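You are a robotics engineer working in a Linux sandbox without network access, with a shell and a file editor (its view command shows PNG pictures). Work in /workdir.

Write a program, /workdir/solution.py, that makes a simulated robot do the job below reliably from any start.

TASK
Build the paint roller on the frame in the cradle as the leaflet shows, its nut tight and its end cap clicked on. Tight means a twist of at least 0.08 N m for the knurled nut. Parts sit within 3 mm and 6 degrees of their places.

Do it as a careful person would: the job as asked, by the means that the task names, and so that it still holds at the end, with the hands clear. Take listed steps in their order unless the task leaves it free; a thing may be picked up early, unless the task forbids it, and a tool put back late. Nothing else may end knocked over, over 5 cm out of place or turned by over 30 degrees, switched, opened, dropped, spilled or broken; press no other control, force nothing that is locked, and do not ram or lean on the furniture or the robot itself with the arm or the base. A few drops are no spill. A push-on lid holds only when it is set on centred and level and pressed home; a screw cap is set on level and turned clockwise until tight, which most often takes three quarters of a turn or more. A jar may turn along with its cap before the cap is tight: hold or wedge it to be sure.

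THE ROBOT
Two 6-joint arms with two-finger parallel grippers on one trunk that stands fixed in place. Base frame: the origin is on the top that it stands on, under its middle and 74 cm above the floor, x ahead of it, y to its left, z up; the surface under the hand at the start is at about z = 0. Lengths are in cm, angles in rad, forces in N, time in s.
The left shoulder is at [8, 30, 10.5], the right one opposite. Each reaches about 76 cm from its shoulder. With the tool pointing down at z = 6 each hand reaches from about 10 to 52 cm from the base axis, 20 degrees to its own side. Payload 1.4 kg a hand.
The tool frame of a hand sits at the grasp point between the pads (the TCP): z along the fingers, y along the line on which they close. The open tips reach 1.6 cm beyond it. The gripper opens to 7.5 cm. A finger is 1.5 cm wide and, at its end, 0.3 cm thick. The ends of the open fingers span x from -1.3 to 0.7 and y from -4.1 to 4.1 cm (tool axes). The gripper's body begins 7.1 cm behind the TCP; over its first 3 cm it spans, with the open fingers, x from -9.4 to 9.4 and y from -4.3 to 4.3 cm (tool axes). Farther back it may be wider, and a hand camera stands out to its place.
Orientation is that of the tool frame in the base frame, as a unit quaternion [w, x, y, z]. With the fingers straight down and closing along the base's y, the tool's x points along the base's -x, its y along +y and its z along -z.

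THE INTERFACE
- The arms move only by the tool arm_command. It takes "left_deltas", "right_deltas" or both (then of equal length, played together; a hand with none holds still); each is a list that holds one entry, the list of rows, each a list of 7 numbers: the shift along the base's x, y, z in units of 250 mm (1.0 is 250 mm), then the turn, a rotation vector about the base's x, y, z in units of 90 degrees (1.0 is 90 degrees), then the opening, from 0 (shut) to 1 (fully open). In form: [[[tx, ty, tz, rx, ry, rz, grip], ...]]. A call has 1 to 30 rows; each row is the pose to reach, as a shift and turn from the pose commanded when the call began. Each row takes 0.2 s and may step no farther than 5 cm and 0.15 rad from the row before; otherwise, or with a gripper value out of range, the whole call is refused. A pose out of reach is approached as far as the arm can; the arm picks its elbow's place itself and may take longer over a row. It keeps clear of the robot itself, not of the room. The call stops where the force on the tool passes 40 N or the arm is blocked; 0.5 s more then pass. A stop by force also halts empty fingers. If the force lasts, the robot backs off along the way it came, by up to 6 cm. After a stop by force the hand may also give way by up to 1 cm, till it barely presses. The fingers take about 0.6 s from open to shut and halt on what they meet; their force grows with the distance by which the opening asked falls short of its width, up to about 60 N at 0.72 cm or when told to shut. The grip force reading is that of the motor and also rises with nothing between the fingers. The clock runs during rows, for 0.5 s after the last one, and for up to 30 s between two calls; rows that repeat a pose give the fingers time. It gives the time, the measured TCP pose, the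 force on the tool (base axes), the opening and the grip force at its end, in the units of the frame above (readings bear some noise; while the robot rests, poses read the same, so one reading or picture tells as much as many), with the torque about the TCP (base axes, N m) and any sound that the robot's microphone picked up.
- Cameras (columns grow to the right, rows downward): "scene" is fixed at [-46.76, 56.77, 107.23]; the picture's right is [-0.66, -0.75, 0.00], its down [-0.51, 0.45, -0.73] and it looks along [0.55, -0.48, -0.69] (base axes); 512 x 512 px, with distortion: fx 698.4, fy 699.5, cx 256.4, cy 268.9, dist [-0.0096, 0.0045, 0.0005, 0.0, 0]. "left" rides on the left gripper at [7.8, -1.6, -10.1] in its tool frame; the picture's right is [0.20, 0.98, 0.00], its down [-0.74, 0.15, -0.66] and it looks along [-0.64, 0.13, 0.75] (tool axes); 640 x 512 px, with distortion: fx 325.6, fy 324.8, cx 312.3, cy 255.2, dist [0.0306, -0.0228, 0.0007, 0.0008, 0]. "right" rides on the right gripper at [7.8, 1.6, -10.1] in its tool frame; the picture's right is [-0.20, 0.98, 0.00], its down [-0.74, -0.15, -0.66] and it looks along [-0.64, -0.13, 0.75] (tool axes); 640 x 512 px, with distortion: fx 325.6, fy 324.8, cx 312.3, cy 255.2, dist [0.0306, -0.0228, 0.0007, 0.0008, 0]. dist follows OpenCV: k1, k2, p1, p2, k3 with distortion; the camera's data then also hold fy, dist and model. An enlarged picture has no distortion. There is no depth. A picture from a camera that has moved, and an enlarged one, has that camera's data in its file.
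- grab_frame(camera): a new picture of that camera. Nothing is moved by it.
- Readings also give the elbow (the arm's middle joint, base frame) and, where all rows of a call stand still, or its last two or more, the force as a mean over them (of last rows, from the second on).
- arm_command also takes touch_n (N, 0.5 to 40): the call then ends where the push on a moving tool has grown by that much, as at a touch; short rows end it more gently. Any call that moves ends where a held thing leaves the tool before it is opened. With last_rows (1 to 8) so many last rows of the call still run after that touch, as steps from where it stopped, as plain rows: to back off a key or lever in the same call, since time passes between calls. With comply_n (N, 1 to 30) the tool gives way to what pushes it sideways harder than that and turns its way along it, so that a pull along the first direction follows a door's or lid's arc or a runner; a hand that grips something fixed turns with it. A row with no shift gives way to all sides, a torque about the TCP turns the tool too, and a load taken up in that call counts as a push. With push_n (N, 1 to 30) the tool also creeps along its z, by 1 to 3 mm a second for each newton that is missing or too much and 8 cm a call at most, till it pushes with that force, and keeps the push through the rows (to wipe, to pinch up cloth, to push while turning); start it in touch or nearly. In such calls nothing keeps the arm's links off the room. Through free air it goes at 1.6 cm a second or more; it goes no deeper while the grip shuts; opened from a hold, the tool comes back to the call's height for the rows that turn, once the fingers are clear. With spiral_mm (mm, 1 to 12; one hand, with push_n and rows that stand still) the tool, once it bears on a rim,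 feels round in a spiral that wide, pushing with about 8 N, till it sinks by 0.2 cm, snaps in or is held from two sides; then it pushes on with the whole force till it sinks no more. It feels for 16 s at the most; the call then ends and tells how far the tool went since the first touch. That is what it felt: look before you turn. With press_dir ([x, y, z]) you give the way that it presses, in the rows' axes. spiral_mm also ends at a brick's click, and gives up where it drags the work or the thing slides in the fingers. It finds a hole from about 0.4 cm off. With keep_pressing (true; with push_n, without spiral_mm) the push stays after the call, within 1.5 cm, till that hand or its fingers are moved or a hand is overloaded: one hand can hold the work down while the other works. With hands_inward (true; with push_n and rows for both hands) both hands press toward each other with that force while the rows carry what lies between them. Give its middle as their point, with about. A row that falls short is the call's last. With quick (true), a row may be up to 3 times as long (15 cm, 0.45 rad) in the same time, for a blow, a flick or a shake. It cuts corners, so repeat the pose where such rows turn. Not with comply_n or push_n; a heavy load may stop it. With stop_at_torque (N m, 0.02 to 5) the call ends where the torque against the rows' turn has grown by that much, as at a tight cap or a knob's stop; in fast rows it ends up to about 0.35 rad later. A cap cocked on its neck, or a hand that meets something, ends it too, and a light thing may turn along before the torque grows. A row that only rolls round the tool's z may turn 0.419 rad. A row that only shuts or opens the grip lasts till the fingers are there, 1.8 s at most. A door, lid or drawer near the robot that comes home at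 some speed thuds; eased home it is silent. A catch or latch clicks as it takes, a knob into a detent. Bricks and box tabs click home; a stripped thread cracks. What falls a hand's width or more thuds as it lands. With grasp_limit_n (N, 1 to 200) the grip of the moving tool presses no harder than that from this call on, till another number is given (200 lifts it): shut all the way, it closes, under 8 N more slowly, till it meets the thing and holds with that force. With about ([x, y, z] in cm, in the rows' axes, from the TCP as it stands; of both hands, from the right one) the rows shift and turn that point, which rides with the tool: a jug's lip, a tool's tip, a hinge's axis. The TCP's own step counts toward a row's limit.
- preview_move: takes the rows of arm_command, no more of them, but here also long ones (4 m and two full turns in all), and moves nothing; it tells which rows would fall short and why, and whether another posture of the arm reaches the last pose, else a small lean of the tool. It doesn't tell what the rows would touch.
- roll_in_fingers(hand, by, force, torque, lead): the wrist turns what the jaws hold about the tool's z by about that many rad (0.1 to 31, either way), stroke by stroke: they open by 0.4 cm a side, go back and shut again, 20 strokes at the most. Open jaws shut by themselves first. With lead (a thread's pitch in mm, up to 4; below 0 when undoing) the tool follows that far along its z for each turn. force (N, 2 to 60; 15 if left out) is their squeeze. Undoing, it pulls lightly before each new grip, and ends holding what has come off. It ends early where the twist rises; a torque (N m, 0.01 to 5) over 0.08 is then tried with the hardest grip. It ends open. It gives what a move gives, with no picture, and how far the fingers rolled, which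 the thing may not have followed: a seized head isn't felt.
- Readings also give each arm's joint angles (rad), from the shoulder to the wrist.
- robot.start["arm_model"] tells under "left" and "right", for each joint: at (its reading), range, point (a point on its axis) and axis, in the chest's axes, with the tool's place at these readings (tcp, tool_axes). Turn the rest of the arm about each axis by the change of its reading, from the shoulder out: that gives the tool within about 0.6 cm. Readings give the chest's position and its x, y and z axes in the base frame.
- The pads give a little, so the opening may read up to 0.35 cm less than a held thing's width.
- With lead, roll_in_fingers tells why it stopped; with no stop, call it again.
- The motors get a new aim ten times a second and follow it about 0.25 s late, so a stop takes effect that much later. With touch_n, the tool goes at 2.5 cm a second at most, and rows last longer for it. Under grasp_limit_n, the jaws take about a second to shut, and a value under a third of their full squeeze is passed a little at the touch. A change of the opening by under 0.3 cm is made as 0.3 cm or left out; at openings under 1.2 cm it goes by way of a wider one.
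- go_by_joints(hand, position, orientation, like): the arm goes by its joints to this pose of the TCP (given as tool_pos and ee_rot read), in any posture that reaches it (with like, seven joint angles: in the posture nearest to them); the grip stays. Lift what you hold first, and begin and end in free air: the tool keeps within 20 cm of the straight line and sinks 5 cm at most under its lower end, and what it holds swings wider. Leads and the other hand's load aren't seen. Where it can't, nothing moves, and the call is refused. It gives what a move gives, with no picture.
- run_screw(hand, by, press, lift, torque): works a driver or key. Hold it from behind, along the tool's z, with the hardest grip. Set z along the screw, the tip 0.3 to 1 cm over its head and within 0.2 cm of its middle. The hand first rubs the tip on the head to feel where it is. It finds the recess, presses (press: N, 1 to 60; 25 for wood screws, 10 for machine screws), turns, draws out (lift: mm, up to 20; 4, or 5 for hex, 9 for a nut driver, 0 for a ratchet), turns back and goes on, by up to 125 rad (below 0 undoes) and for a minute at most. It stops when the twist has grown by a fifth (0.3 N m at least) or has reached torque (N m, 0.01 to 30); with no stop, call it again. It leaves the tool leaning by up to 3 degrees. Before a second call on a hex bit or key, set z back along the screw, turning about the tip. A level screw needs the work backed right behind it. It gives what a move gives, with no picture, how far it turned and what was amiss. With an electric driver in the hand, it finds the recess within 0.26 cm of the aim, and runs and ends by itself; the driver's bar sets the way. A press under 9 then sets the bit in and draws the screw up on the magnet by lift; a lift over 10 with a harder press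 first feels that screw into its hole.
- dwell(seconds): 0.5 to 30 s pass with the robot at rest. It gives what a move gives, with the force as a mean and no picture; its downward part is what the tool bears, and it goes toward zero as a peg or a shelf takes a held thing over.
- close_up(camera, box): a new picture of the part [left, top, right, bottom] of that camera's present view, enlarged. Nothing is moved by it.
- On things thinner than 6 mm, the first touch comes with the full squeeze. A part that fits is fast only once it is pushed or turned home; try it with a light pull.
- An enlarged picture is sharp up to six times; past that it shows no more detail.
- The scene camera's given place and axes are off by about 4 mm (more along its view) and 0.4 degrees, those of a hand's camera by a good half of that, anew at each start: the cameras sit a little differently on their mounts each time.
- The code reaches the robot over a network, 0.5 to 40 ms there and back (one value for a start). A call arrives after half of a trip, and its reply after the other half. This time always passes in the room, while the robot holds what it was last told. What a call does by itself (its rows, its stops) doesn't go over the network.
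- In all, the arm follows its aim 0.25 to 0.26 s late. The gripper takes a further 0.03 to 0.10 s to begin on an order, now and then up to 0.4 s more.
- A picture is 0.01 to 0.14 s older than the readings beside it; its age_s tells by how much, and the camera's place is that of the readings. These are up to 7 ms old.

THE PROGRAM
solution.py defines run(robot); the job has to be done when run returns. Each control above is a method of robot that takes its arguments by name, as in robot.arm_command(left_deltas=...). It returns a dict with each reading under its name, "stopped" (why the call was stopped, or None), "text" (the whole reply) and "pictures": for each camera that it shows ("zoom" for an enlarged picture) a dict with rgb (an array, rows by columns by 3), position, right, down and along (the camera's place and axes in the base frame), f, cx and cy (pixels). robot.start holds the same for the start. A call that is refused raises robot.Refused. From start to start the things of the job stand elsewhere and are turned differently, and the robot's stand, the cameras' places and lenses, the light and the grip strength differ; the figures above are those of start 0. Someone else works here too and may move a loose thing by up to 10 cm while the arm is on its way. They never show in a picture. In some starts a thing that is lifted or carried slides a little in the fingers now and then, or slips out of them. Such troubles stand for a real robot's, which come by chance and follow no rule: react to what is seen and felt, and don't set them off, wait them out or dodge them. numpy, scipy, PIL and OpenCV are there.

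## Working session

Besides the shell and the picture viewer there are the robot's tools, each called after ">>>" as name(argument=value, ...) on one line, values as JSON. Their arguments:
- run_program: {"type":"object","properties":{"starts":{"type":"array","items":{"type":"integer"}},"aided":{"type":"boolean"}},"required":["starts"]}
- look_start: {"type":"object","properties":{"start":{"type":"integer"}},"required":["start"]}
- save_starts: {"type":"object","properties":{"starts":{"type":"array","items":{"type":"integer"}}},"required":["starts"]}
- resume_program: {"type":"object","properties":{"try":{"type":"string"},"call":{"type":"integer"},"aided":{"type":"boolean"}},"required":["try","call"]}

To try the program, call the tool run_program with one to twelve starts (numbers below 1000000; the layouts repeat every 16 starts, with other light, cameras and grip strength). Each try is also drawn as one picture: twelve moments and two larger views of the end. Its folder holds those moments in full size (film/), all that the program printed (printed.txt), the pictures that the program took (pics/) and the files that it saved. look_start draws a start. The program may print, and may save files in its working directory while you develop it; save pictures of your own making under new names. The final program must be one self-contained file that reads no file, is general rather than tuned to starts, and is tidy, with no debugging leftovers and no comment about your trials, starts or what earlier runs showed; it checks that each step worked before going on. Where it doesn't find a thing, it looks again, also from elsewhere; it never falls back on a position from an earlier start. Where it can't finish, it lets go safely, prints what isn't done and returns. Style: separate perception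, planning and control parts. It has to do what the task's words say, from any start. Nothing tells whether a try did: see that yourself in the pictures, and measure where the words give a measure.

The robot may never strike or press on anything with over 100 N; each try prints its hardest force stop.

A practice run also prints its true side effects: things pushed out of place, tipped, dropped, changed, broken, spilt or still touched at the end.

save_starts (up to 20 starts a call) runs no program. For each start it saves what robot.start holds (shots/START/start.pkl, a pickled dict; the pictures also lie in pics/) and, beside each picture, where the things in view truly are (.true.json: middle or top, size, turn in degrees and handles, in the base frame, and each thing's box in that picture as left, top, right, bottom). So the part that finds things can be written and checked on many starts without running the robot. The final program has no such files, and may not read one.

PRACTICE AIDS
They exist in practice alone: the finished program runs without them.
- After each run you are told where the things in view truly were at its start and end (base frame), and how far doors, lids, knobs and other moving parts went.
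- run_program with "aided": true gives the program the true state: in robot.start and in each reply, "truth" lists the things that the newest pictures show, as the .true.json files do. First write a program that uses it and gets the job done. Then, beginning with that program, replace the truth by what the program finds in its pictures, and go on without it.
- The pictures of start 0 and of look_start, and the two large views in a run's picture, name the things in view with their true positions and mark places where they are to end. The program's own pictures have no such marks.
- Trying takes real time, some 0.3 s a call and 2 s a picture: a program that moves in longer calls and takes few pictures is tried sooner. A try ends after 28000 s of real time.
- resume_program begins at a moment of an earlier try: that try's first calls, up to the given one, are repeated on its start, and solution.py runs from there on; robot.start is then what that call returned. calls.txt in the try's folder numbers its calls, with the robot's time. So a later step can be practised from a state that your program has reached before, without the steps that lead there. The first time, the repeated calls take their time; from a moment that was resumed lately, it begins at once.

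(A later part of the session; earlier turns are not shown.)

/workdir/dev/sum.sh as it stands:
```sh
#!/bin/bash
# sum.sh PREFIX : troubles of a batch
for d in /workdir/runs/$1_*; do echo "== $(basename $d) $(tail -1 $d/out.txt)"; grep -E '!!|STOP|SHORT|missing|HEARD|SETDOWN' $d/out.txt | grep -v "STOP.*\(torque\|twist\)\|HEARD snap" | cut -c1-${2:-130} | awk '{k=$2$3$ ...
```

>>> run_program(starts=[28,29,30,31,33,34,36], aided=true)

```text
start 28: the program ran to its end; ended at 1070 s after 604 calls; force stops 0; side effects: none; picture: runs/034_start28/film.png
truly, at the start (base frame, cm): spindle collar middle [30.7, 27.3, 0.5], turned 105.0 degrees; spindle collar middle [34.4, -6.0, 0.5], turned 151.0 degrees; flanged roller hub middle [13.5, -10.2, 0.9], turned -135.0 degrees; roller cage middle [22.3, 15.8, 2.4], turned -179.0 degrees; plain roller hub middle [43.8, 13.3, 0.7], turned 18.0 degrees; roller sleeve middle [13.5, 8.5, 5.1], turned -32.0 degrees; knurled nut middle [40.2, -8.3, 0.6], turned 23.0 degrees; roller end cap middle [32.8, -28.8, 0.6], turned 156.0 degrees; folded teal t-shirt middle [33.7, 42.5, 3.1], turned -89.0 degrees; folded teal t-shirt middle [34.0, 42.9, 1.0], turned -91.0 degrees; roller frame middle [36.2, 1.0, 9.3], turned 0.0 degrees; leaflet middle [60.6, -3.4, 13.3], turned -93.0 degrees
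truly, at the end (base frame, cm): flanged roller hub middle [25.0, 1.0, 5.7], turned -97.0 degrees; roller sleeve middle [25.0, 1.0, 10.3], turned -19.0 degrees; knurled nut middle [25.0, 0.9, 14.5], turned 78.0 degrees; roller end cap middle [25.0, 0.9, 16.1], turned -133.0 degrees; folded teal t-shirt middle [33.7, 42.5, 3.1], turned -89.0 degrees; folded teal t-shirt middle [34.0, 42.9, 1.0], turned -91.0 degrees; roller frame middle [36.2, 1.0, 9.3], turned 0.0 degrees
Trying to mount the flanged hub: it has been moved.
The paint roller is built.

start 29: the program ran to its end; ended at 1119 s after 611 calls; force stops 0; side effects: none; picture: runs/034_start29/film.png
truly, at the start (base frame, cm): spindle collar middle [46.6, 15.3, 0.5], turned -147.0 degrees; spindle collar middle [20.1, -5.5, 0.5], turned -41.0 degrees; flanged roller hub middle [25.4, 19.2, 0.9], turned -96.0 degrees; roller cage middle [14.8, 4.4, 2.4], turned 102.0 degrees; plain roller hub middle [38.3, -5.5, 0.7], turned -57.0 degrees; roller sleeve middle [36.3, 15.5, 5.1], turned -39.0 degrees; knurled nut middle [44.6, -25.5, 0.6], turned 133.0 degrees; roller end cap middle [24.3, -23.1, 0.6], turned 112.0 degrees; folded teal t-shirt middle [33.7, 42.5, 3.1], turned -89.0 degrees; folded teal t-shirt middle [34.0, 42.9, 1.0], turned -91.0 degrees; roller frame middle [36.2, 1.0, 9.3], turned 0.0 degrees; leaflet middle [65.5, 2.4, 13.3], turned -89.0 degrees
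truly, at the end (base frame, cm): flanged roller hub middle [24.9, 1.0, 5.7], turned -69.0 degrees; roller sleeve middle [24.9, 1.1, 10.3], turned -69.0 degrees; knurled nut middle [24.8, 1.3, 14.5], turned -173.0 degrees; roller end cap middle [24.8, 1.3, 16.1], turned 159.0 degrees; folded teal t-shirt middle [33.7, 42.5, 3.1], turned -89.0 degrees; folded teal t-shirt middle [34.0, 42.9, 1.0], turned -91.0 degrees; roller frame middle [36.0, 1.0, 9.3], turned -1.0 degrees
Trying to mount the cage: it has been moved.
The paint roller is built.

start 30: the program ran to its end; ended at 2622 s after 1081 calls; force stops 2, the hardest at 45 N; side effects: none; picture: runs/034_start30/film.png
truly, at the start (base frame, cm): spindle collar middle [24.3, 13.0, 0.5], turned 87.0 degrees; spindle collar middle [26.8, -16.5, 0.5], turned 84.0 degrees; flanged roller hub middle [28.3, 20.2, 0.9], turned 19.0 degrees; roller cage middle [42.0, 12.4, 2.4], turned -2.0 degrees; plain roller hub middle [27.0, -9.6, 0.7], turned 70.0 degrees; roller sleeve middle [17.8, 20.0, 5.1], turned -1.0 degrees; knurled nut middle [16.9, 2.5, 0.6], turned -99.0 degrees; roller end cap middle [37.3, -16.8, 0.6], turned -27.0 degrees; folded teal t-shirt middle [33.7, 42.5, 3.1], turned -89.0 degrees; folded teal t-shirt middle [34.0, 42.9, 1.0], turned -91.0 degrees; roller frame middle [36.2, 1.0, 9.3], turned 0.0 degrees; leaflet middle [63.5, 3.1, 13.3], turned -81.0 degrees
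truly, at the end (base frame, cm): spindle collar middle [25.3, 0.3, 13.8], turned 57.0 degrees; flanged roller hub middle [24.9, 1.1, 5.7], turned 3.0 degrees; roller cage middle [24.9, 1.1, 9.0], turned -54.0 degrees; plain roller hub middle [24.9, 1.2, 12.1], turned 33.0 degrees; roller sleeve middle [17.8, 20.0, 5.1], turned -1.0 degrees; knurled nut middle [16.9, 2.5, 0.6], turned -99.0 degrees; roller end cap middle [37.3, -16.8, 0.6], turned -27.0 degrees; folded teal t-shirt middle [35.5, 43.7, 3.1], turned -85.0 degrees; folded teal t-shirt middle [34.7, 43.3, 1.0], turned -90.0 degrees; roller frame middle [36.1, 1.0, 9.3], turned 0.0 degrees
Trying to mount the collar: the arm was stopped on its way.
Trying to mount the flanged hub: the fingers missed it.
Trying to mount the flanged hub: it has gone from under the hand.
Trying to mount the collar: it is not to be seen.
Trying to mount the collar: it is not to be seen.
Trying to mount the collar: it is not to be seen.
Trying to mount the collar: it is not to be seen.
Trying to mount the collar: the arm was stopped on its way.
Trying to mount the collar: it is not as it seemed to be.
Trying to mount the collar: it is not to be seen.
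Trying to mount the collar: it is not to be seen.
Trying to mount the collar: it is not to be seen.
Trying to mount the collar: it is not to be seen.
Trying to mount the collar: it is not to be seen.
Trying to mount the collar: it is not to be seen.
Stopped: could not mount the collar.
Not done: collar, nut, sleeve, end cap

start 31: the program ran to its end; ended at 1014 s after 543 calls; force stops 0; side effects: none; picture: runs/034_start31/film.png
truly, at the start (base frame, cm): spindle collar middle [33.1, -17.0, 0.5], turned 61.0 degrees; spindle collar middle [20.3, 14.0, 0.5], turned -95.0 degrees; flanged roller hub middle [38.3, 22.5, 0.9], turned 51.0 degrees; roller cage middle [32.7, -8.0, 2.4], turned 141.0 degrees; plain roller hub middle [39.4, -6.8, 0.7], turned 130.0 degrees; roller sleeve middle [40.8, 11.6, 5.1], turned 38.0 degrees; knurled nut middle [26.8, -15.6, 0.6], turned -161.0 degrees; roller end cap middle [8.4, -12.5, 0.6], turned 110.0 degrees; folded teal t-shirt middle [33.7, 42.5, 3.1], turned -89.0 degrees; folded teal t-shirt middle [34.0, 42.9, 1.0], turned -91.0 degrees; roller frame middle [36.2, 1.0, 9.3], turned 0.0 degrees; leaflet middle [65.8, -0.9, 13.3], turned -90.0 degrees
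truly, at the end (base frame, cm): roller sleeve middle [24.8, 1.2, 10.3], turned 8.0 degrees; knurled nut middle [24.8, 1.3, 14.5], turned -137.0 degrees; roller end cap middle [24.8, 1.3, 16.1], turned 108.0 degrees; folded teal t-shirt middle [33.7, 42.5, 3.1], turned -89.0 degrees; folded teal t-shirt middle [34.0, 42.9, 1.0], turned -91.0 degrees; roller frame middle [36.1, 1.0, 9.3], turned -1.0 degrees
The paint roller is built.

start 33: the program ran to its end; ended at 1098 s after 689 calls; force stops 0; side effects: none; picture: runs/034_start33/film.png
truly, at the start (base frame, cm): spindle collar middle [8.2, -4.4, 0.5], turned -146.0 degrees; spindle collar middle [39.2, 12.6, 0.5], turned -161.0 degrees; flanged roller hub middle [29.8, 25.8, 0.9], turned -176.0 degrees; roller cage middle [24.9, 9.2, 2.4], turned -161.0 degrees; plain roller hub middle [31.9, 10.6, 0.7], turned 46.0 degrees; roller sleeve middle [16.4, 23.2, 5.1], turned 66.0 degrees; knurled nut middle [35.9, -13.7, 0.6], turned -34.0 degrees; roller end cap middle [10.4, 5.0, 0.6], turned 34.0 degrees; folded teal t-shirt middle [33.7, 42.5, 3.1], turned -89.0 degrees; folded teal t-shirt middle [34.0, 42.9, 1.0], turned -91.0 degrees; roller frame middle [36.2, 1.0, 9.3], turned 0.0 degrees; leaflet middle [65.1, -1.1, 13.3], turned -92.0 degrees
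truly, at the end (base frame, cm): roller sleeve middle [25.0, 0.8, 10.3], turned 13.0 degrees; roller end cap middle [24.9, 0.8, 16.1], turned 57.0 degrees; folded teal t-shirt middle [33.7, 42.5, 3.1], turned -89.0 degrees; folded teal t-shirt middle [34.0, 42.9, 1.0], turned -91.0 degrees; roller frame middle [36.2, 1.0, 9.3], turned 0.0 degrees
Trying to mount the flanged hub: it has been moved.
The paint roller is built.

start 34: the program ran to its end; ended at 1203 s after 807 calls; force stops 0; side effects: none; picture: runs/034_start34/film.png
truly, at the start (base frame, cm): spindle collar middle [19.5, -6.2, 0.5], turned -13.0 degrees; spindle collar middle [15.6, 21.5, 0.5], turned -89.0 degrees; flanged roller hub middle [37.1, -12.5, 0.9], turned -171.0 degrees; roller cage middle [31.8, 10.2, 2.4], turned -46.0 degrees; plain roller hub middle [28.6, -7.3, 0.7], turned 63.0 degrees; roller sleeve middle [12.0, -5.7, 5.1], turned -65.0 degrees; knurled nut middle [9.8, -16.7, 0.6], turned 90.0 degrees; roller end cap middle [40.1, -25.9, 0.6], turned 158.0 degrees; folded teal t-shirt middle [28.7, 42.5, 3.1], turned -89.0 degrees; folded teal t-shirt middle [29.0, 42.9, 1.0], turned -91.0 degrees; leaflet middle [57.2, 5.7, 13.3], turned -99.0 degrees; roller frame middle [31.2, 1.0, 9.3], turned 0.0 degrees
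truly, at the end (base frame, cm): flanged roller hub middle [20.0, 1.0, 5.7], turned -126.0 degrees; roller sleeve middle [20.0, 0.9, 10.3], turned -18.0 degrees; knurled nut middle [19.9, 0.8, 14.5], turned 140.0 degrees; roller end cap middle [19.9, 0.8, 16.1], turned -128.0 degrees; folded teal t-shirt middle [28.7, 42.5, 3.1], turned -89.0 degrees; folded teal t-shirt middle [29.0, 42.9, 1.0], turned -91.0 degrees; roller frame middle [31.2, 0.9, 9.3], turned 0.0 degrees
Trying to mount the collar: the arm was stopped on its way.
The paint roller is built.

start 36: the program ran to its end; ended at 1035 s after 567 calls; force stops 0; side effects: none; picture: runs/034_start36/film.png
truly, at the start (base frame, cm): spindle collar middle [23.9, 19.8, 0.5], turned -67.0 degrees; spindle collar middle [31.4, -29.5, 0.5], turned 174.0 degrees; flanged roller hub middle [21.5, 8.5, 0.9], turned -33.0 degrees; roller cage middle [44.7, 14.8, 2.4], turned 128.0 degrees; plain roller hub middle [14.6, 2.0, 0.7], turned 83.0 degrees; knurled nut middle [24.9, -15.8, 0.6], turned 168.0 degrees; roller end cap middle [19.5, -28.0, 0.6], turned -55.0 degrees; folded teal t-shirt middle [33.7, 42.5, 3.1], turned -89.0 degrees; folded teal t-shirt middle [34.0, 42.9, 1.0], turned -91.0 degrees; roller frame middle [36.2, 1.0, 9.3], turned 0.0 degrees; leaflet middle [63.6, -11.7, 13.3], turned -95.0 degrees
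truly, at the end (base frame, cm): flanged roller hub middle [25.0, 1.1, 5.7], turned 35.0 degrees; roller sleeve middle [25.0, 1.1, 10.3], turned 3.0 degrees; knurled nut middle [24.9, 1.1, 14.5], turned -169.0 degrees; roller end cap middle [24.9, 1.1, 16.1], turned 49.0 degrees; folded teal t-shirt middle [33.7, 42.5, 3.1], turned -89.0 degrees; folded teal t-shirt middle [34.0, 42.9, 1.0], turned -91.0 degrees; roller frame middle [36.2, 1.0, 9.3], turned 0.0 degrees
Trying to mount the sleeve: the arm was stopped on its way.
The paint roller is built.
```

```bash
cd /workdir; bash dev/sum.sh 034 170 22
```

```text
== 034_start28 604 END cpu 196
92 !! fetch it has been moved
== 034_start29 611 END cpu 222
137 !! fetch it has been moved
205 SETDOWN
== 034_start30 1081 END cpu 1460
60   HEARD thud
60   STOP stopped in row 16 (right hand): the held thing left the tool; the commanded pose is now th
60 !! go the arm was stopped on its way
60 !! thread the arm was stopped on its way
64   missing ['collar'] end(37.5,-17.4) pla(27.2,-10.3) col(24.6,12.2) fla(28.5,19.3) cag(42.3,11.7) nut(17.2,1.9) sle(18.4,19.3)
68   missing ['collar'] end(37.5,-17.5) pla(27.2,-10.3) fla(28.4,19.2) nut(17.2,1.9) col(24.6,12.2) cag(42.3,11.7) sle(18.4,19.3)
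77   missing ['collar'] end(37.5,-17.5) fla(28.5,19.2) pla(27.2,-10.3) col(24.6,12.2) nut(17.2,2.0) sle(18.3,19.2) cag(42.3,11.7)
83   missing ['collar'] end(37.6,-17.5) fla(28.5,19.1) pla(27.2,-10.3) col(24.6,12.2) nut(17.2,2.0) sle(18.3,19.2) cag(42.3,11.7)
95   missing ['collar'] end(37.6,-17.5) fla(28.5,19.2) pla(27.2,-10.3) nut(17.2,2.0) col(24.6,12.2) cag(42.3,11.7) sle(18.3,19.2)
98   missing ['collar'] end(37.5,-17.5) pla(27.2,-10.3) fla(28.5,19.2) nut(17.2,1.9) cag(42.3,11.7) col(24.6,12.2) sle(18.3,19.2)
154   missing ['collar'] pla(27.2,-10.3) cag(42.3,11.7) fla(28.4,19.4) nut(17.2,1.9) end(37.5,-17.4) sle(18.3,19.2)
178   STOP stopped in row 8 (left hand): the force on the tool passed its limit at 42 N (the readings
180 !! fetch the fingers missed it
184   missing ['collar'] end(37.5,-17.4) pla(27.2,-10.3) cag(42.4,11.7) fla(28.4,19.5) nut(17.3,1.8) sle(49.7,10.0)
188   missing ['collar'] pla(27.2,-10.3) cag(42.4,11.7) fla(28.4,19.5) nut(17.2,1.8) end(37.5,-17.4) sle(49.7,10.0)
204 !! fetch it has gone from under the hand
250   missing ['collar'] end(37.4,-17.4) pla(27.2,-10.3) sle(49.8,10.0) cag(42.4,11.6) nut(17.2,1.8)
254   missing ['collar'] cag(42.4,11.7) nut(17.2,1.9) end(37.4,-17.4) pla(27.2,-10.3) sle(49.8,10.0)
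257   missing ['collar'] cag(42.4,11.7) nut(17.2,1.8) end(37.5,-17.4) pla(27.2,-10.3) sle(49.8,10.1)
260   missing ['collar'] cag(42.4,11.7) pla(27.2,-10.3) end(37.5,-17.3) nut(17.2,1.8) sle(49.7,10.1)
269   missing ['collar'] cag(42.4,11.7) pla(27.2,-10.4) end(37.5,-17.3) nut(17.2,1.8) sle(49.6,10.2)
281   missing ['collar'] cag(42.4,11.7) pla(27.2,-10.3) end(37.5,-17.4) nut(17.2,1.9) sle(49.5,10.1)
== 034_start31 543 END cpu 180
== 034_start33 689 END cpu 228
90 !! fetch it has been moved
327 SETDOWN
== 034_start34 807 END cpu 228
234 SETDOWN
237   HEARD thud
237   STOP stopped in row 27 (left hand): the held thing left the tool; the commanded pose is now the
237 !! go the arm was stopped on its way
237 !! set_down the arm was stopped on its way
237 !! recover the arm was stopped on its way
415 SETDOWN
518   SHORT ["right hand out of reach, approached as far as the arm can: row 1 (row 1: the arm can't take that pose from this posture; short by 0.0 cm and 0.052 rad"]
== 034_start36 567 END cpu 200
454   STOP stopped in row 7 (left hand): the held thing left the tool; the commanded pose is now the 
454 !! go the arm was stopped on its way
454 !! thread the arm was stopped on its way
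458   missing ['sleeve'] end(19.4,-28.5)
```

View /workdir/runs/034_start30/film.png

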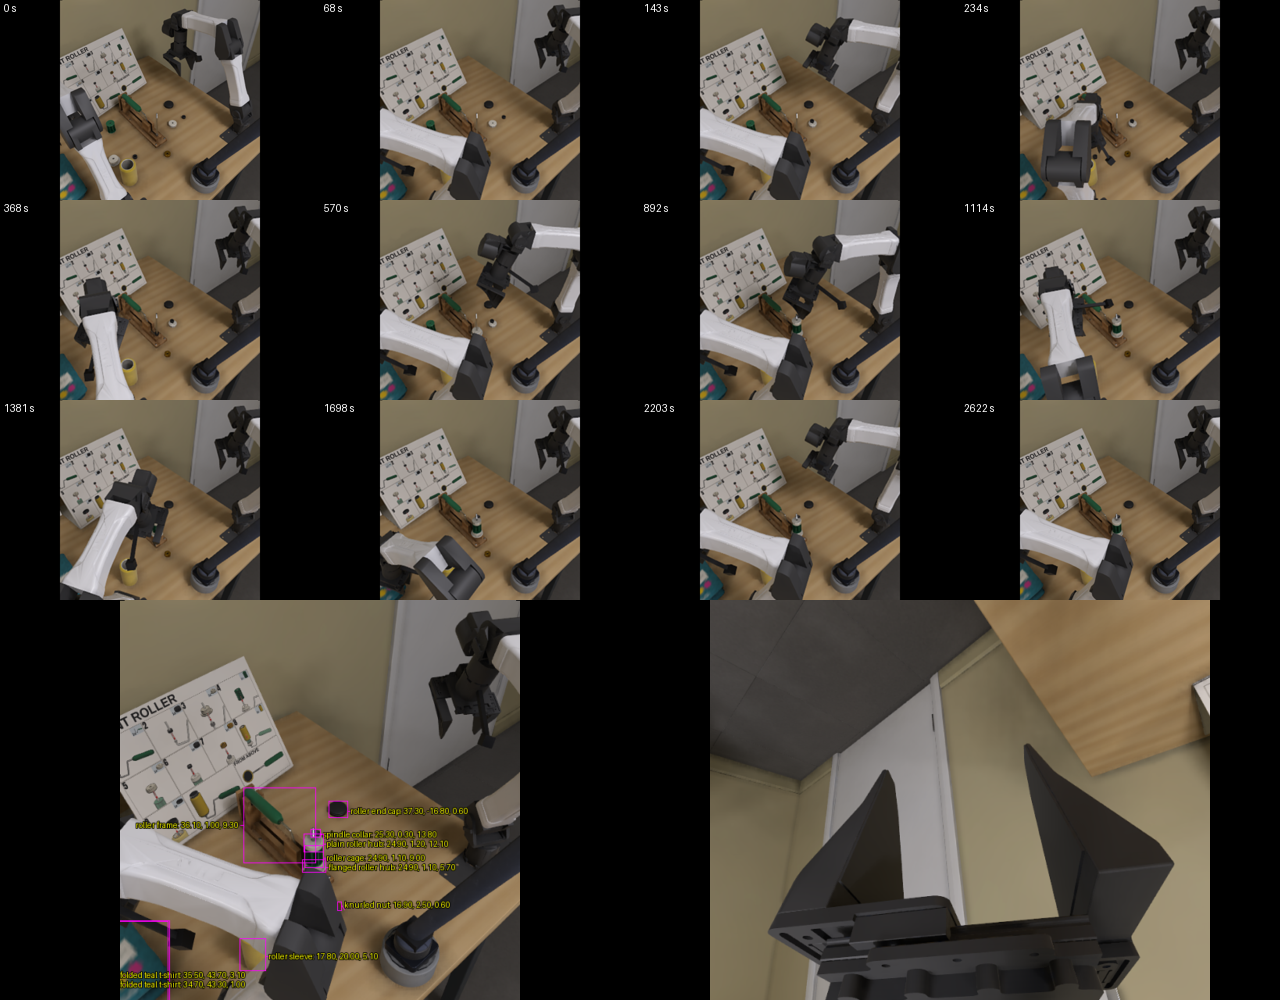

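```bash
cd /workdir/runs/034_start30 && grep -v "   fit" out.txt | awk '$1>=38 && $1<=215' | cut -c1-190 | grep -v "SAVED\|spindle \[" | head -120
```

```text
38  go left [24.04 35.86 20.71] miss 0.32 margin 9.43
40 SURVEY [25.34  0.35] 0.83 [54.34  0.2 ] pla(27.3,-10.3) col(27.2,-17.1) cag(42.3,11.7) end(37.5,-17.5) nut(17.2,1.9) fla(28.5,19.3) col(24.6,12.2) sle(18.4,19.3)
40 ===== collar cpu 25
42  go left [23.08 39.28 21.15] miss 0.33 margin 14.41
44 fetch collar [ 27.16 -17.14] None [([24.3, 13.0, 0.5], 0), ([26.8, -16.5, 0.5], 0)] right aside -15 tilt 16 
48  go right [ 27.26 -16.99   4.67] miss 0.39 margin 44.32
50   foot collar [ 26.99 -17.33   0.12] None F 0.00
53   foot collar [ 27.01 -17.25   0.15] None F 0.80
55   foot collar [ 27.01 -17.24   0.15] None F 2.30
58 fetched right 1.67 [0.19 0.01 1.77] [-0.27  0.01 -0.96]
60   HEARD thud
60   STOP stopped in row 16 (right hand): the held thing left the tool; the commanded pose is now th
60 !! go the arm was stopped on its way
60 !! thread the arm was stopped on its way
60  release F [-1.5 -1.9 -2.8] M -0.05
63  go right [ 22.98 -38.75  20.95] miss 0.26 margin 14.23
64   missing ['collar'] end(37.5,-17.4) pla(27.2,-10.3) col(24.6,12.2) fla(28.5,19.3) cag(42.3,11.7) nut(17.2,1.9) sle(18.4,19.3)
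67  go right [ 22.01 -26.23  21.08] miss 0.24 margin 10.19
68   missing ['collar'] end(37.5,-17.5) pla(27.2,-10.3) fla(28.4,19.2) nut(17.2,1.9) col(24.6,12.2) cag(42.3,11.7) sle(18.4,19.3)
70  go right [ 15.86 -14.    20.96] miss 0.14 margin 14.44
71   missing ['collar'] end(37.5,-17.5) pla(27.2,-10.3) fla(28.4,19.1) nut(17.2,2.0) col(24.6,12.2) sle(18.3,19.2) cag(42.3,11.6)
73  go right [22.01 -6.98 22.06] miss 0.07 margin 15.51
74   missing ['collar'] end(37.5,-17.5) pla(27.2,-10.3) fla(28.4,19.1) col(24.6,12.2) nut(17.2,2.0) sle(18.3,19.2) cag(42.3,11.7)
76  go right [ 33.94 -11.93  20.19] miss 0.21 margin 15.98
77   missing ['collar'] end(37.5,-17.5) fla(28.5,19.2) pla(27.2,-10.3) col(24.6,12.2) nut(17.2,2.0) sle(18.3,19.2) cag(42.3,11.7)
79  go right [ 23.96 -35.87  20.81] miss 0.23 margin 10.12
80   missing ['collar'] end(37.5,-17.5) fla(28.5,19.2) pla(27.2,-10.3) col(24.6,12.2) nut(17.2,2.0) sle(18.3,19.2) cag(42.3,11.7)
82  go right [ 36.07 -21.93  19.98] miss 0.10 margin 19.85
83   missing ['collar'] end(37.6,-17.5) fla(28.5,19.1) pla(27.2,-10.3) col(24.6,12.2) nut(17.2,2.0) sle(18.3,19.2) cag(42.3,11.7)
85  go right [ 35.92 -21.92  20.01] miss 0.14 margin 16.39
86   missing ['collar'] end(37.6,-17.5) fla(28.5,19.1) pla(27.2,-10.3) col(24.6,12.2) nut(17.2,2.0) sle(18.3,19.2) cag(42.3,11.7)
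88  go right [ 26.02 -13.94  20.94] miss 0.09 margin 17.78
89   missing ['collar'] end(37.6,-17.5) fla(28.5,19.1) pla(27.2,-10.3) col(24.6,12.2) nut(17.2,2.0) sle(18.3,19.2) cag(42.3,11.7)
91  go right [ 22.69 -38.94  20.98] miss 0.31 margin 12.99
94  go left [21.78 26.11 20.82] miss 0.31 margin 9.30
95   missing ['collar'] end(37.6,-17.5) fla(28.5,19.2) pla(27.2,-10.3) nut(17.2,2.0) col(24.6,12.2) cag(42.3,11.7) sle(18.3,19.2)
97  go left [16.01 14.02 21.18] miss 0.18 margin 12.45
98   missing ['collar'] end(37.5,-17.5) pla(27.2,-10.3) fla(28.5,19.2) nut(17.2,1.9) cag(42.3,11.7) col(24.6,12.2) sle(18.3,19.2)
100  go left [21.99  6.96 22.02] miss 0.07 margin 15.35
104  go left [22.99 39.08 21.09] miss 0.12 margin 14.53
105 fetch collar [24.61 12.2 ] None [([24.3, 13.0, 0.5], 0), ([27.7, -9.9, 1.9], 0)] left aside 30 tilt 16 
109  go left [24.68 12.14  4.72] miss 0.34 margin 44.79
111   foot collar [24.46 12.38  0.07] None F -0.70
114   foot collar [24.41 12.19  0.03] None F 0.40
116   foot collar [24.43 12.19  0.05] None F 1.20
119 fetched left 1.67 [0.24 0.01 1.76] [-0.28  0.   -0.96]
121  go left [24.98  0.91 19.5 ] miss 0.44 margin 12.83
126   rel collar [ 0.37 -0.11 16.97] F [ 1.9 -2.8  1.1] [([25.2, 0.7, 17.3], 1), ([27.7, -9.9, 1.9], 0)]
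128   rel collar [-0.01 -0.   16.91] F [ 1.5 -1.9  2.4] [([25.1, 1.1, 17.3], 1), ([27.7, -9.9, 1.9], 0)]
131   rel collar [-0.15 -0.04 15.82] F [ 0.6 -2.4  1. ] [([25.0, 1.2, 16.2], 0), ([27.7, -9.9, 1.9], 0)]
131 THREADED
131   rel collar [-0.15 -0.04 15.82] F [ 0.6 -2.4  1. ] [([25.0, 1.2, 16.2], 0), ([27.7, -9.9, 1.9], 0)]
132   rel collar [-0.09  0.05 13.33] F [ 1.1 -2.4  1.5] [([25.0, 1.2, 16.2], 0), ([27.7, -9.9, 1.9], 0)]
133   rel collar [-0.03  0.05 10.78] F [ 0.4 -2.5  1.5] [([25.0, 1.2, 16.2], 0), ([27.7, -9.9, 1.9], 0)]
134   rel collar [-0.02 -0.04  9.01] F [-0.8 -0.3  0.9] [([25.0, 1.2, 16.2], 0), ([27.7, -9.9, 1.9], 0)]
134  release F [-0.8 -0.3  0.9] M -0.04
139  go left [23.17  4.02 19.94] miss 0.34 margin 19.73
142 ON collar -0.70 [([25.1, 1.0, 4.4], 1), ([27.7, -9.9, 1.9], 0)]
144  go left [25.12  4.13 20.1 ] miss 0.42 margin 18.90
147 ON collar -0.01 [([25.1, 1.0, 4.4], 1), ([27.7, -9.9, 1.9], 0)]
147 ===== flanged hub cpu 133
149  go left [22.93 39.03 20.88] miss 0.15 margin 14.96
150   missing ['collar'] end(37.5,-17.5) pla(27.2,-10.3) cag(42.2,11.7) fla(28.4,19.3) nut(17.2,1.9) sle(18.3,19.2)
153  go left [21.99 25.82 21.01] miss 0.18 margin 10.33
154   missing ['collar'] pla(27.2,-10.3) cag(42.3,11.7) fla(28.4,19.4) nut(17.2,1.9) end(37.5,-17.4) sle(18.3,19.2)
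156  go left [15.88 13.83 21.09] miss 0.23 margin 12.92
157   missing ['collar'] pla(27.2,-10.3) cag(42.3,11.7) nut(17.2,1.8) end(37.5,-17.4) fla(28.4,19.5) sle(18.3,19.2)
159  go left [22.08  7.13 21.99] miss 0.15 margin 15.70
163  go left [22.97 39.08 21.05] miss 0.10 margin 14.87
164 fetch flanged hub [28.39 19.53] None [([28.3, 20.2, 0.9], 0)] left aside 0 tilt 16 
168  go left [28.42 19.48  5.59] miss 0.30 margin 43.89
170   foot flanged hub [28.39 19.53  0.07] None F -1.50
173   foot flanged hub [28.4  19.49  0.09] None F 6.40
175   foot flanged hub [28.47 19.43  0.12] None F 14.80
177   foot flanged hub [28.57 19.43  0.09] None F 24.10
178   STOP stopped in row 8 (left hand): the force on the tool passed its limit at 42 N (the readings
179   foot flanged hub [28.43 19.42  0.09] None F 5.90
179  release F [ 1.8 -0.3  5.9] M -0.12
180 !! fetch the fingers missed it
183  go left [22.78 39.08 21.06] miss 0.24 margin 14.49
184   missing ['collar'] end(37.5,-17.4) pla(27.2,-10.3) cag(42.4,11.7) fla(28.4,19.5) nut(17.3,1.8) sle(49.7,10.0)
187  go left [22.07 25.9  20.85] miss 0.19 margin 10.00
188   missing ['collar'] pla(27.2,-10.3) cag(42.4,11.7) fla(28.4,19.5) nut(17.2,1.8) end(37.5,-17.4) sle(49.7,10.0)
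190  go left [16.05 13.99 21.09] miss 0.10 margin 13.03
194  go left [22.96 38.85 20.92] miss 0.18 margin 15.00
195 fetch flanged hub [28.41 19.53] None [([28.3, 20.2, 0.9], 0)] left aside 15 tilt 16 
199  go left [28.47 19.49  5.54] miss 0.30 margin 44.13
201   foot flanged hub [28.41 19.47  0.03] None F -1.30
204   foot None None None F 10.00
204 !! fetch it has gone from under the hand
207  go left [23.   39.21 21.06] miss 0.21 margin 15.30
209 fetch flanged hub [28.41 19.47] None [([28.3, 20.2, 0.9], 0)] left aside -15 tilt 16 
212  go left [27.86 19.59  5.29] miss 0.42 margin 43.69
214   foot flanged hub [28.33 19.53  0.08] None F 1.20
```

```bash
cd /workdir && cat dev/tl.py | head -30; python3 dev/tl.py 034_start30 | cut -c1-160 | head -60; cat dev/show.py
```

```text
# timeline of true moves of things: tl.py RUNPREFIX...
import sys,pickle,glob,numpy as np
for d in sorted(sum((glob.glob(f'/workdir/runs/{p}*') for p in sys.argv[1:]),[])):
    try: f=open(d+'/calls.pkl','rb')
    except: continue
    last={}; n=0; o=[]; held=False
    while 1:
        try: name,k,r=pickle.load(f)
        except Exception: break
        n+=1
        if name not in('grab_frame','close_up'): 
            if name=='arm_command': H=[np.array(r[s+'_tool_pos']) for s in('left','right')]
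            continue
        for t in r.get('truth') or []:
            if 'collar' in t['name'] or 'frame' in t['name']: continue
            c=np.array(t['centre']); key=t['name']+('%d'%(c[2]>2) if 'shirt' in t['name'] else '')
            if key in last:
                m,p,tilt=last[key]
                if c[2]<t['size'][2]/2+1 or c[2]<3.2:
                  if p[2]<5.3 and abs(c[1]-1)+abs(c[0]-25)>1 and abs(c[1]-1)+abs(c[0]-20)>1 and (np.linalg.norm(c[:2]-p[:2])>0.6 or abs((t.get('tilt')or 0)-tilt)>20): o.append('%s %d-%d %s->%s tilt %s'%(key,m,n,p[:2],c[:2],t.get('tilt')))
            last[key]=(n,c,t.get('tilt') or 0)
    print(d[-11:],' | '.join(o))
034_start30 roller sleeve 173-175 [17.8 20. ]->[17.2 20.3] tilt 8 | folded teal t-shirt1 735-746 [33.7 42.5]->[35.2 43.5] tilt 0 | folded teal t-shirt0 735-746 
# show.py RUNDIR cols n1 n2 ... : overlays of logged fits
import sys; sys.path.insert(0,'/workdir/dev')
from dv import *
L=load('p0','p1','p2','p3'); globals().update(L)
K={k.name:k.shape for k in L.values() if type(k).__name__=="Kind" and k.upright is k}; K.update(cradle=CRADLE,spindle=SPINDLE,frame=FRAME)
def view_of(es):
    e=[e for e in es if e['rgb'] is not None][0]; v=mkview(L,dict(e,rgb=cv2.imdecode(e['rgb'],1))); v.covers=[(hand_shape(o),p) for o,p in e['own']]; return v
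if __name__=='__main__':
    run=glob.glob(f'/workdir/runs/{sys.argv[1]}*')[0]; ims=[]; vs=stream(run+'/views.pkl')
    for n in sys.argv[3:]:
        es=[e for e in vs if e['n']==int(n)]
        if not es: print('no',n); continue
        v=view_of(es); e=max(es,key=lambda e:e['support']); P=inverse(e['camera'])@e['P']
        items=[(Outline(v,K[e['tag']],P,[(K[c],inverse(e['camera'])@p) for c,p in e['covers']],spacing=12).drawn(P)[0],(255,0,255))] if e['tag'] in K else []
        im=overlay(v,items,1)
        if e['side']!='scene': im=np.ascontiguousarray(im[::-1,::-1])
        cv2.putText(im,'%s %.2f'%(n,e['support']),(3,14),0,0.5,(255,0,255),1); ims.append(im)
    sheet(ims,'/tmp/a.png',int(sys.argv[2]))
```

```bash
cd /workdir && cat dev/replay.py; cat dev/dv.py | head -40; cat dev/m15.py
```

```text
# replay.py RUNDIR : runs that try's solution.py against its recorded replies; log goes to RUNDIR/out.txt
import sys; sys.path.insert(0,'/workdir/dev')
from dv import *
import shutil
run=os.path.abspath(sys.argv[1]); c=stream(run+'/calls.pkl'); st=pickle.load(open(sorted(glob.glob(run+'/state_*.pkl'))[0],'rb'))['start']
tmp='/tmp/rp_'+os.path.basename(run); os.makedirs(tmp,exist_ok=True); os.chdir(tmp)
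PICS=sorted(glob.glob(run+'/pics/*.png'),key=lambda p:int(os.path.basename(p).split('_')[0]))[3:]; print(len(PICS),sum(x[0] in ('grab_frame','close_up') for x in c))
class End(BaseException): pass
class R:
    i=0; start=dict(st)
    def __getattr__(s,name):
        def f(**k):
            if s.i>=len(c) or c[s.i][0]!=name: raise End
            r=dict(c[s.i][2]); s.i+=1; r['pictures']={}
            for p in [PICS.pop(0)] if name in ('grab_frame','close_up') else []: r['pictures'][p.split('_')[-1][:-4]]=dict(json.load(open(p[:-3]+'json')),rgb=np.array(Image.open(p).convert('RGB')))
            return r
        return f
R.start['truth']=json.loads(sys.argv[2]) if len(sys.argv)>2 else None
g={}; exec(compile(open(run+'/solution.py').read().replace('\nprint=_quiet',''),'s','exec'),g); r=R()
try: g['run'](r)
except BaseException as e: print('ended',repr(e))
print(run,r.i,'of',len(c)); shutil.copy(tmp+'/out.txt',run+'/out.txt'); shutil.rmtree(tmp)
import pickle,glob,json,time,os
import numpy as np, cv2
from PIL import Image
np.set_printoptions(precision=3,suppress=True,linewidth=170)
def load(*names):
    g={}
    src=''.join(open(f).read() for n in names for f in sorted(glob.glob(f'/workdir/dev/{n}*.py')))
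    exec(compile(src,'lib','exec'),g); return g
def overlay(view,items,scale=2,crop=None,label=''):
    im=cv2.resize(view.rgb.clip(0,255).astype(np.uint8),None,fx=scale,fy=scale,interpolation=cv2.INTER_CUBIC)
    for px,col in items:
        for u,v in px: cv2.circle(im,(int(round(((u+.5)*scale-.5)*8)),int(round(((v+.5)*scale-.5)*8))),8,col,-1,cv2.LINE_AA,3)
    if crop is not None: im=np.ascontiguousarray(im[int(crop[1]*scale):int(crop[3]*scale),int(crop[0]*scale):int(crop[2]*scale)])
    cv2.putText(im,label,(3,14),0,0.5,(255,0,255),1)
    return im
def sheet(ims,out,cols):
    w=max(i.shape[1] for i in ims); h=max(i.shape[0] for i in ims)
    m=np.zeros((h*((len(ims)+cols-1)//cols),w*cols,3),np.uint8)
    for k,i in enumerate(ims): m[k//cols*h:k//cols*h+i.shape[0],k%cols*w:k%cols*w+i.shape[1]]=i
    Image.fromarray(m).save(out)
def all_edges(L,shape,eye,step):
    h=shape.hides; shape.hides=lambda e,p,m: np.zeros(len(p),bool)
    P,T=shape.edges(eye,step); del shape.hides
    return P,T
def bundle(L,build,D,free,items,iters=5,reach=(3,2.5,2,2,2),sig=0.1,verbose=True):
    """items: dict(view,P,spread,covers,[arg]); refines dims D[free] and poses."""
    D=dict(D); D0=dict(D)
    for it in range(iters):
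        cache={}
        def shapes(arg):
            if arg not in cache:
                a=() if arg is None else (arg,)
                cache[arg]=(build(D,*a),[build({**D,k:D[k]+1e-4},*a) for k in free])
            return cache[arg]
        H=np.eye(len(free))/sig**2; b=np.array([(D0[k]-D[k])/sig**2 for k in free]); back=[]; rms=[]
        for e in items:
            S,Sk=shapes(e.get('arg'))
            v,P=e['view'],e['P']; eye=L['inverse'](P)[:3,3]
            o=L['Outline'](v,S,P,e.get('covers',()),spacing=4)
            step=4*max(np.linalg.norm(eye),8)/v.focal[0]
# finder regression: m15.py SIDE STRIDE KINDS
import sys; sys.path.insert(0,'/workdir/dev')
from dv import *
L=load('p0','p1','p2','p3','p4'); globals().update(L); K={k.name:k for k in L.values() if type(k).__name__=='Kind'}
D=[d for d in pickle.load(open('/workdir/ds.pkl','rb')) if d['side']==sys.argv[1]][::int(sys.argv[2])]
kinds=[L[k] for k in sys.argv[3].split(',')] if len(sys.argv)>3 else list(K.values()); R={k:([],[],[]) for k in kinds}; t0=time.time()
for d in D:
    v=mkview(L,dict(d,rgb=cv2.imdecode(d['rgb'],1))); v.covers=[(hand_shape(o),p) for o,p in d['own']]
    b=Bench(); vars(b).update(d['bench']); b.stack=[(K[k],z) for k,z in d['stack']]; m=colour_masks(v)
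    for k in kinds:
        S=b._sightings([v],[m],k); T=[t for t in d['truth'] if t[0]==k.name and t[1][2]<k.height/2+.3 and math.dist(t[1][:2],b.cradle[:2,3])>2]
        for t in T:
            lying=60<t[2]<120; near=[s[0] for s in S if math.dist(s[1].foot[:2],t[1][:2])<1.5 and (s[1].lying is not None)==lying]
            R[k][0].append((max(near,default=0),d['id']+'L'*lying))
            if not lying: R[k][2].append((b._against([v],[m],Part(k,t[1]*[1,1,0])) if not near else 0,d['id']))
        F=[s for s in S if all(math.dist(s[1].foot[:2],t[1][:2])>k.radius+max(1,k.height/2) for t in T)]
        if F: s=max(F,key=lambda s:s[0]); R[k][1].append((s[0],d['id']+'(%.0f,%.0f%s)'%(*s[1].foot[:2],'' if s[1].lying is None else 'L')))
for k,(T,F,A) in R.items():
    m=np.array([t[0] for t in T]); print(k.name,len(m),'hist',np.histogram(m,[0,.01,.4,.6,.75,.9,1.1])[0],'false',' '.join('%.2f %s'%f for f in sorted(F)[::-1][:3]),'n>.6:',sum(f[0]>.6 for f in F),'against',sum(a[0]>.15 for a in A),[a[1] for a in A if a[0]>.15][:3])
    if len(kinds)==1: print('  low',' '.join('%.2f %s'%t for t in T if 0<t[0]<.75 or 'L' in t[1])[:1500])
print('%.2f s/view'%((time.time()-t0)/len(D)))
```

```bash
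cd /workdir && python3 dev/show.py 034_start30 3 150 154 157 160 169 184 && grep "^1[56][0-9] " runs/034_start30/out.txt | grep fit | cut -c1-100
```

```text
150    fit cradle 0.73 [ 0.08 -0.01  0.1 ] [-0.17  0.05  0.08]
154    fit cradle 0.85 [-0.08  0.12 -0.07] [-0.05 -0.22 -0.44]
157    fit cradle 0.79 [ 0.05 -0.02  0.01] [-0.14  0.23  0.36]
160    fit cradle 0.72 [-0.03 -0.03 -0.04] [-0.07  0.08  0.28]
169    fit cradle 0.91 [-0.06  0.24 -0.14] [ 0.04 -0.28 -0.6 ]
```

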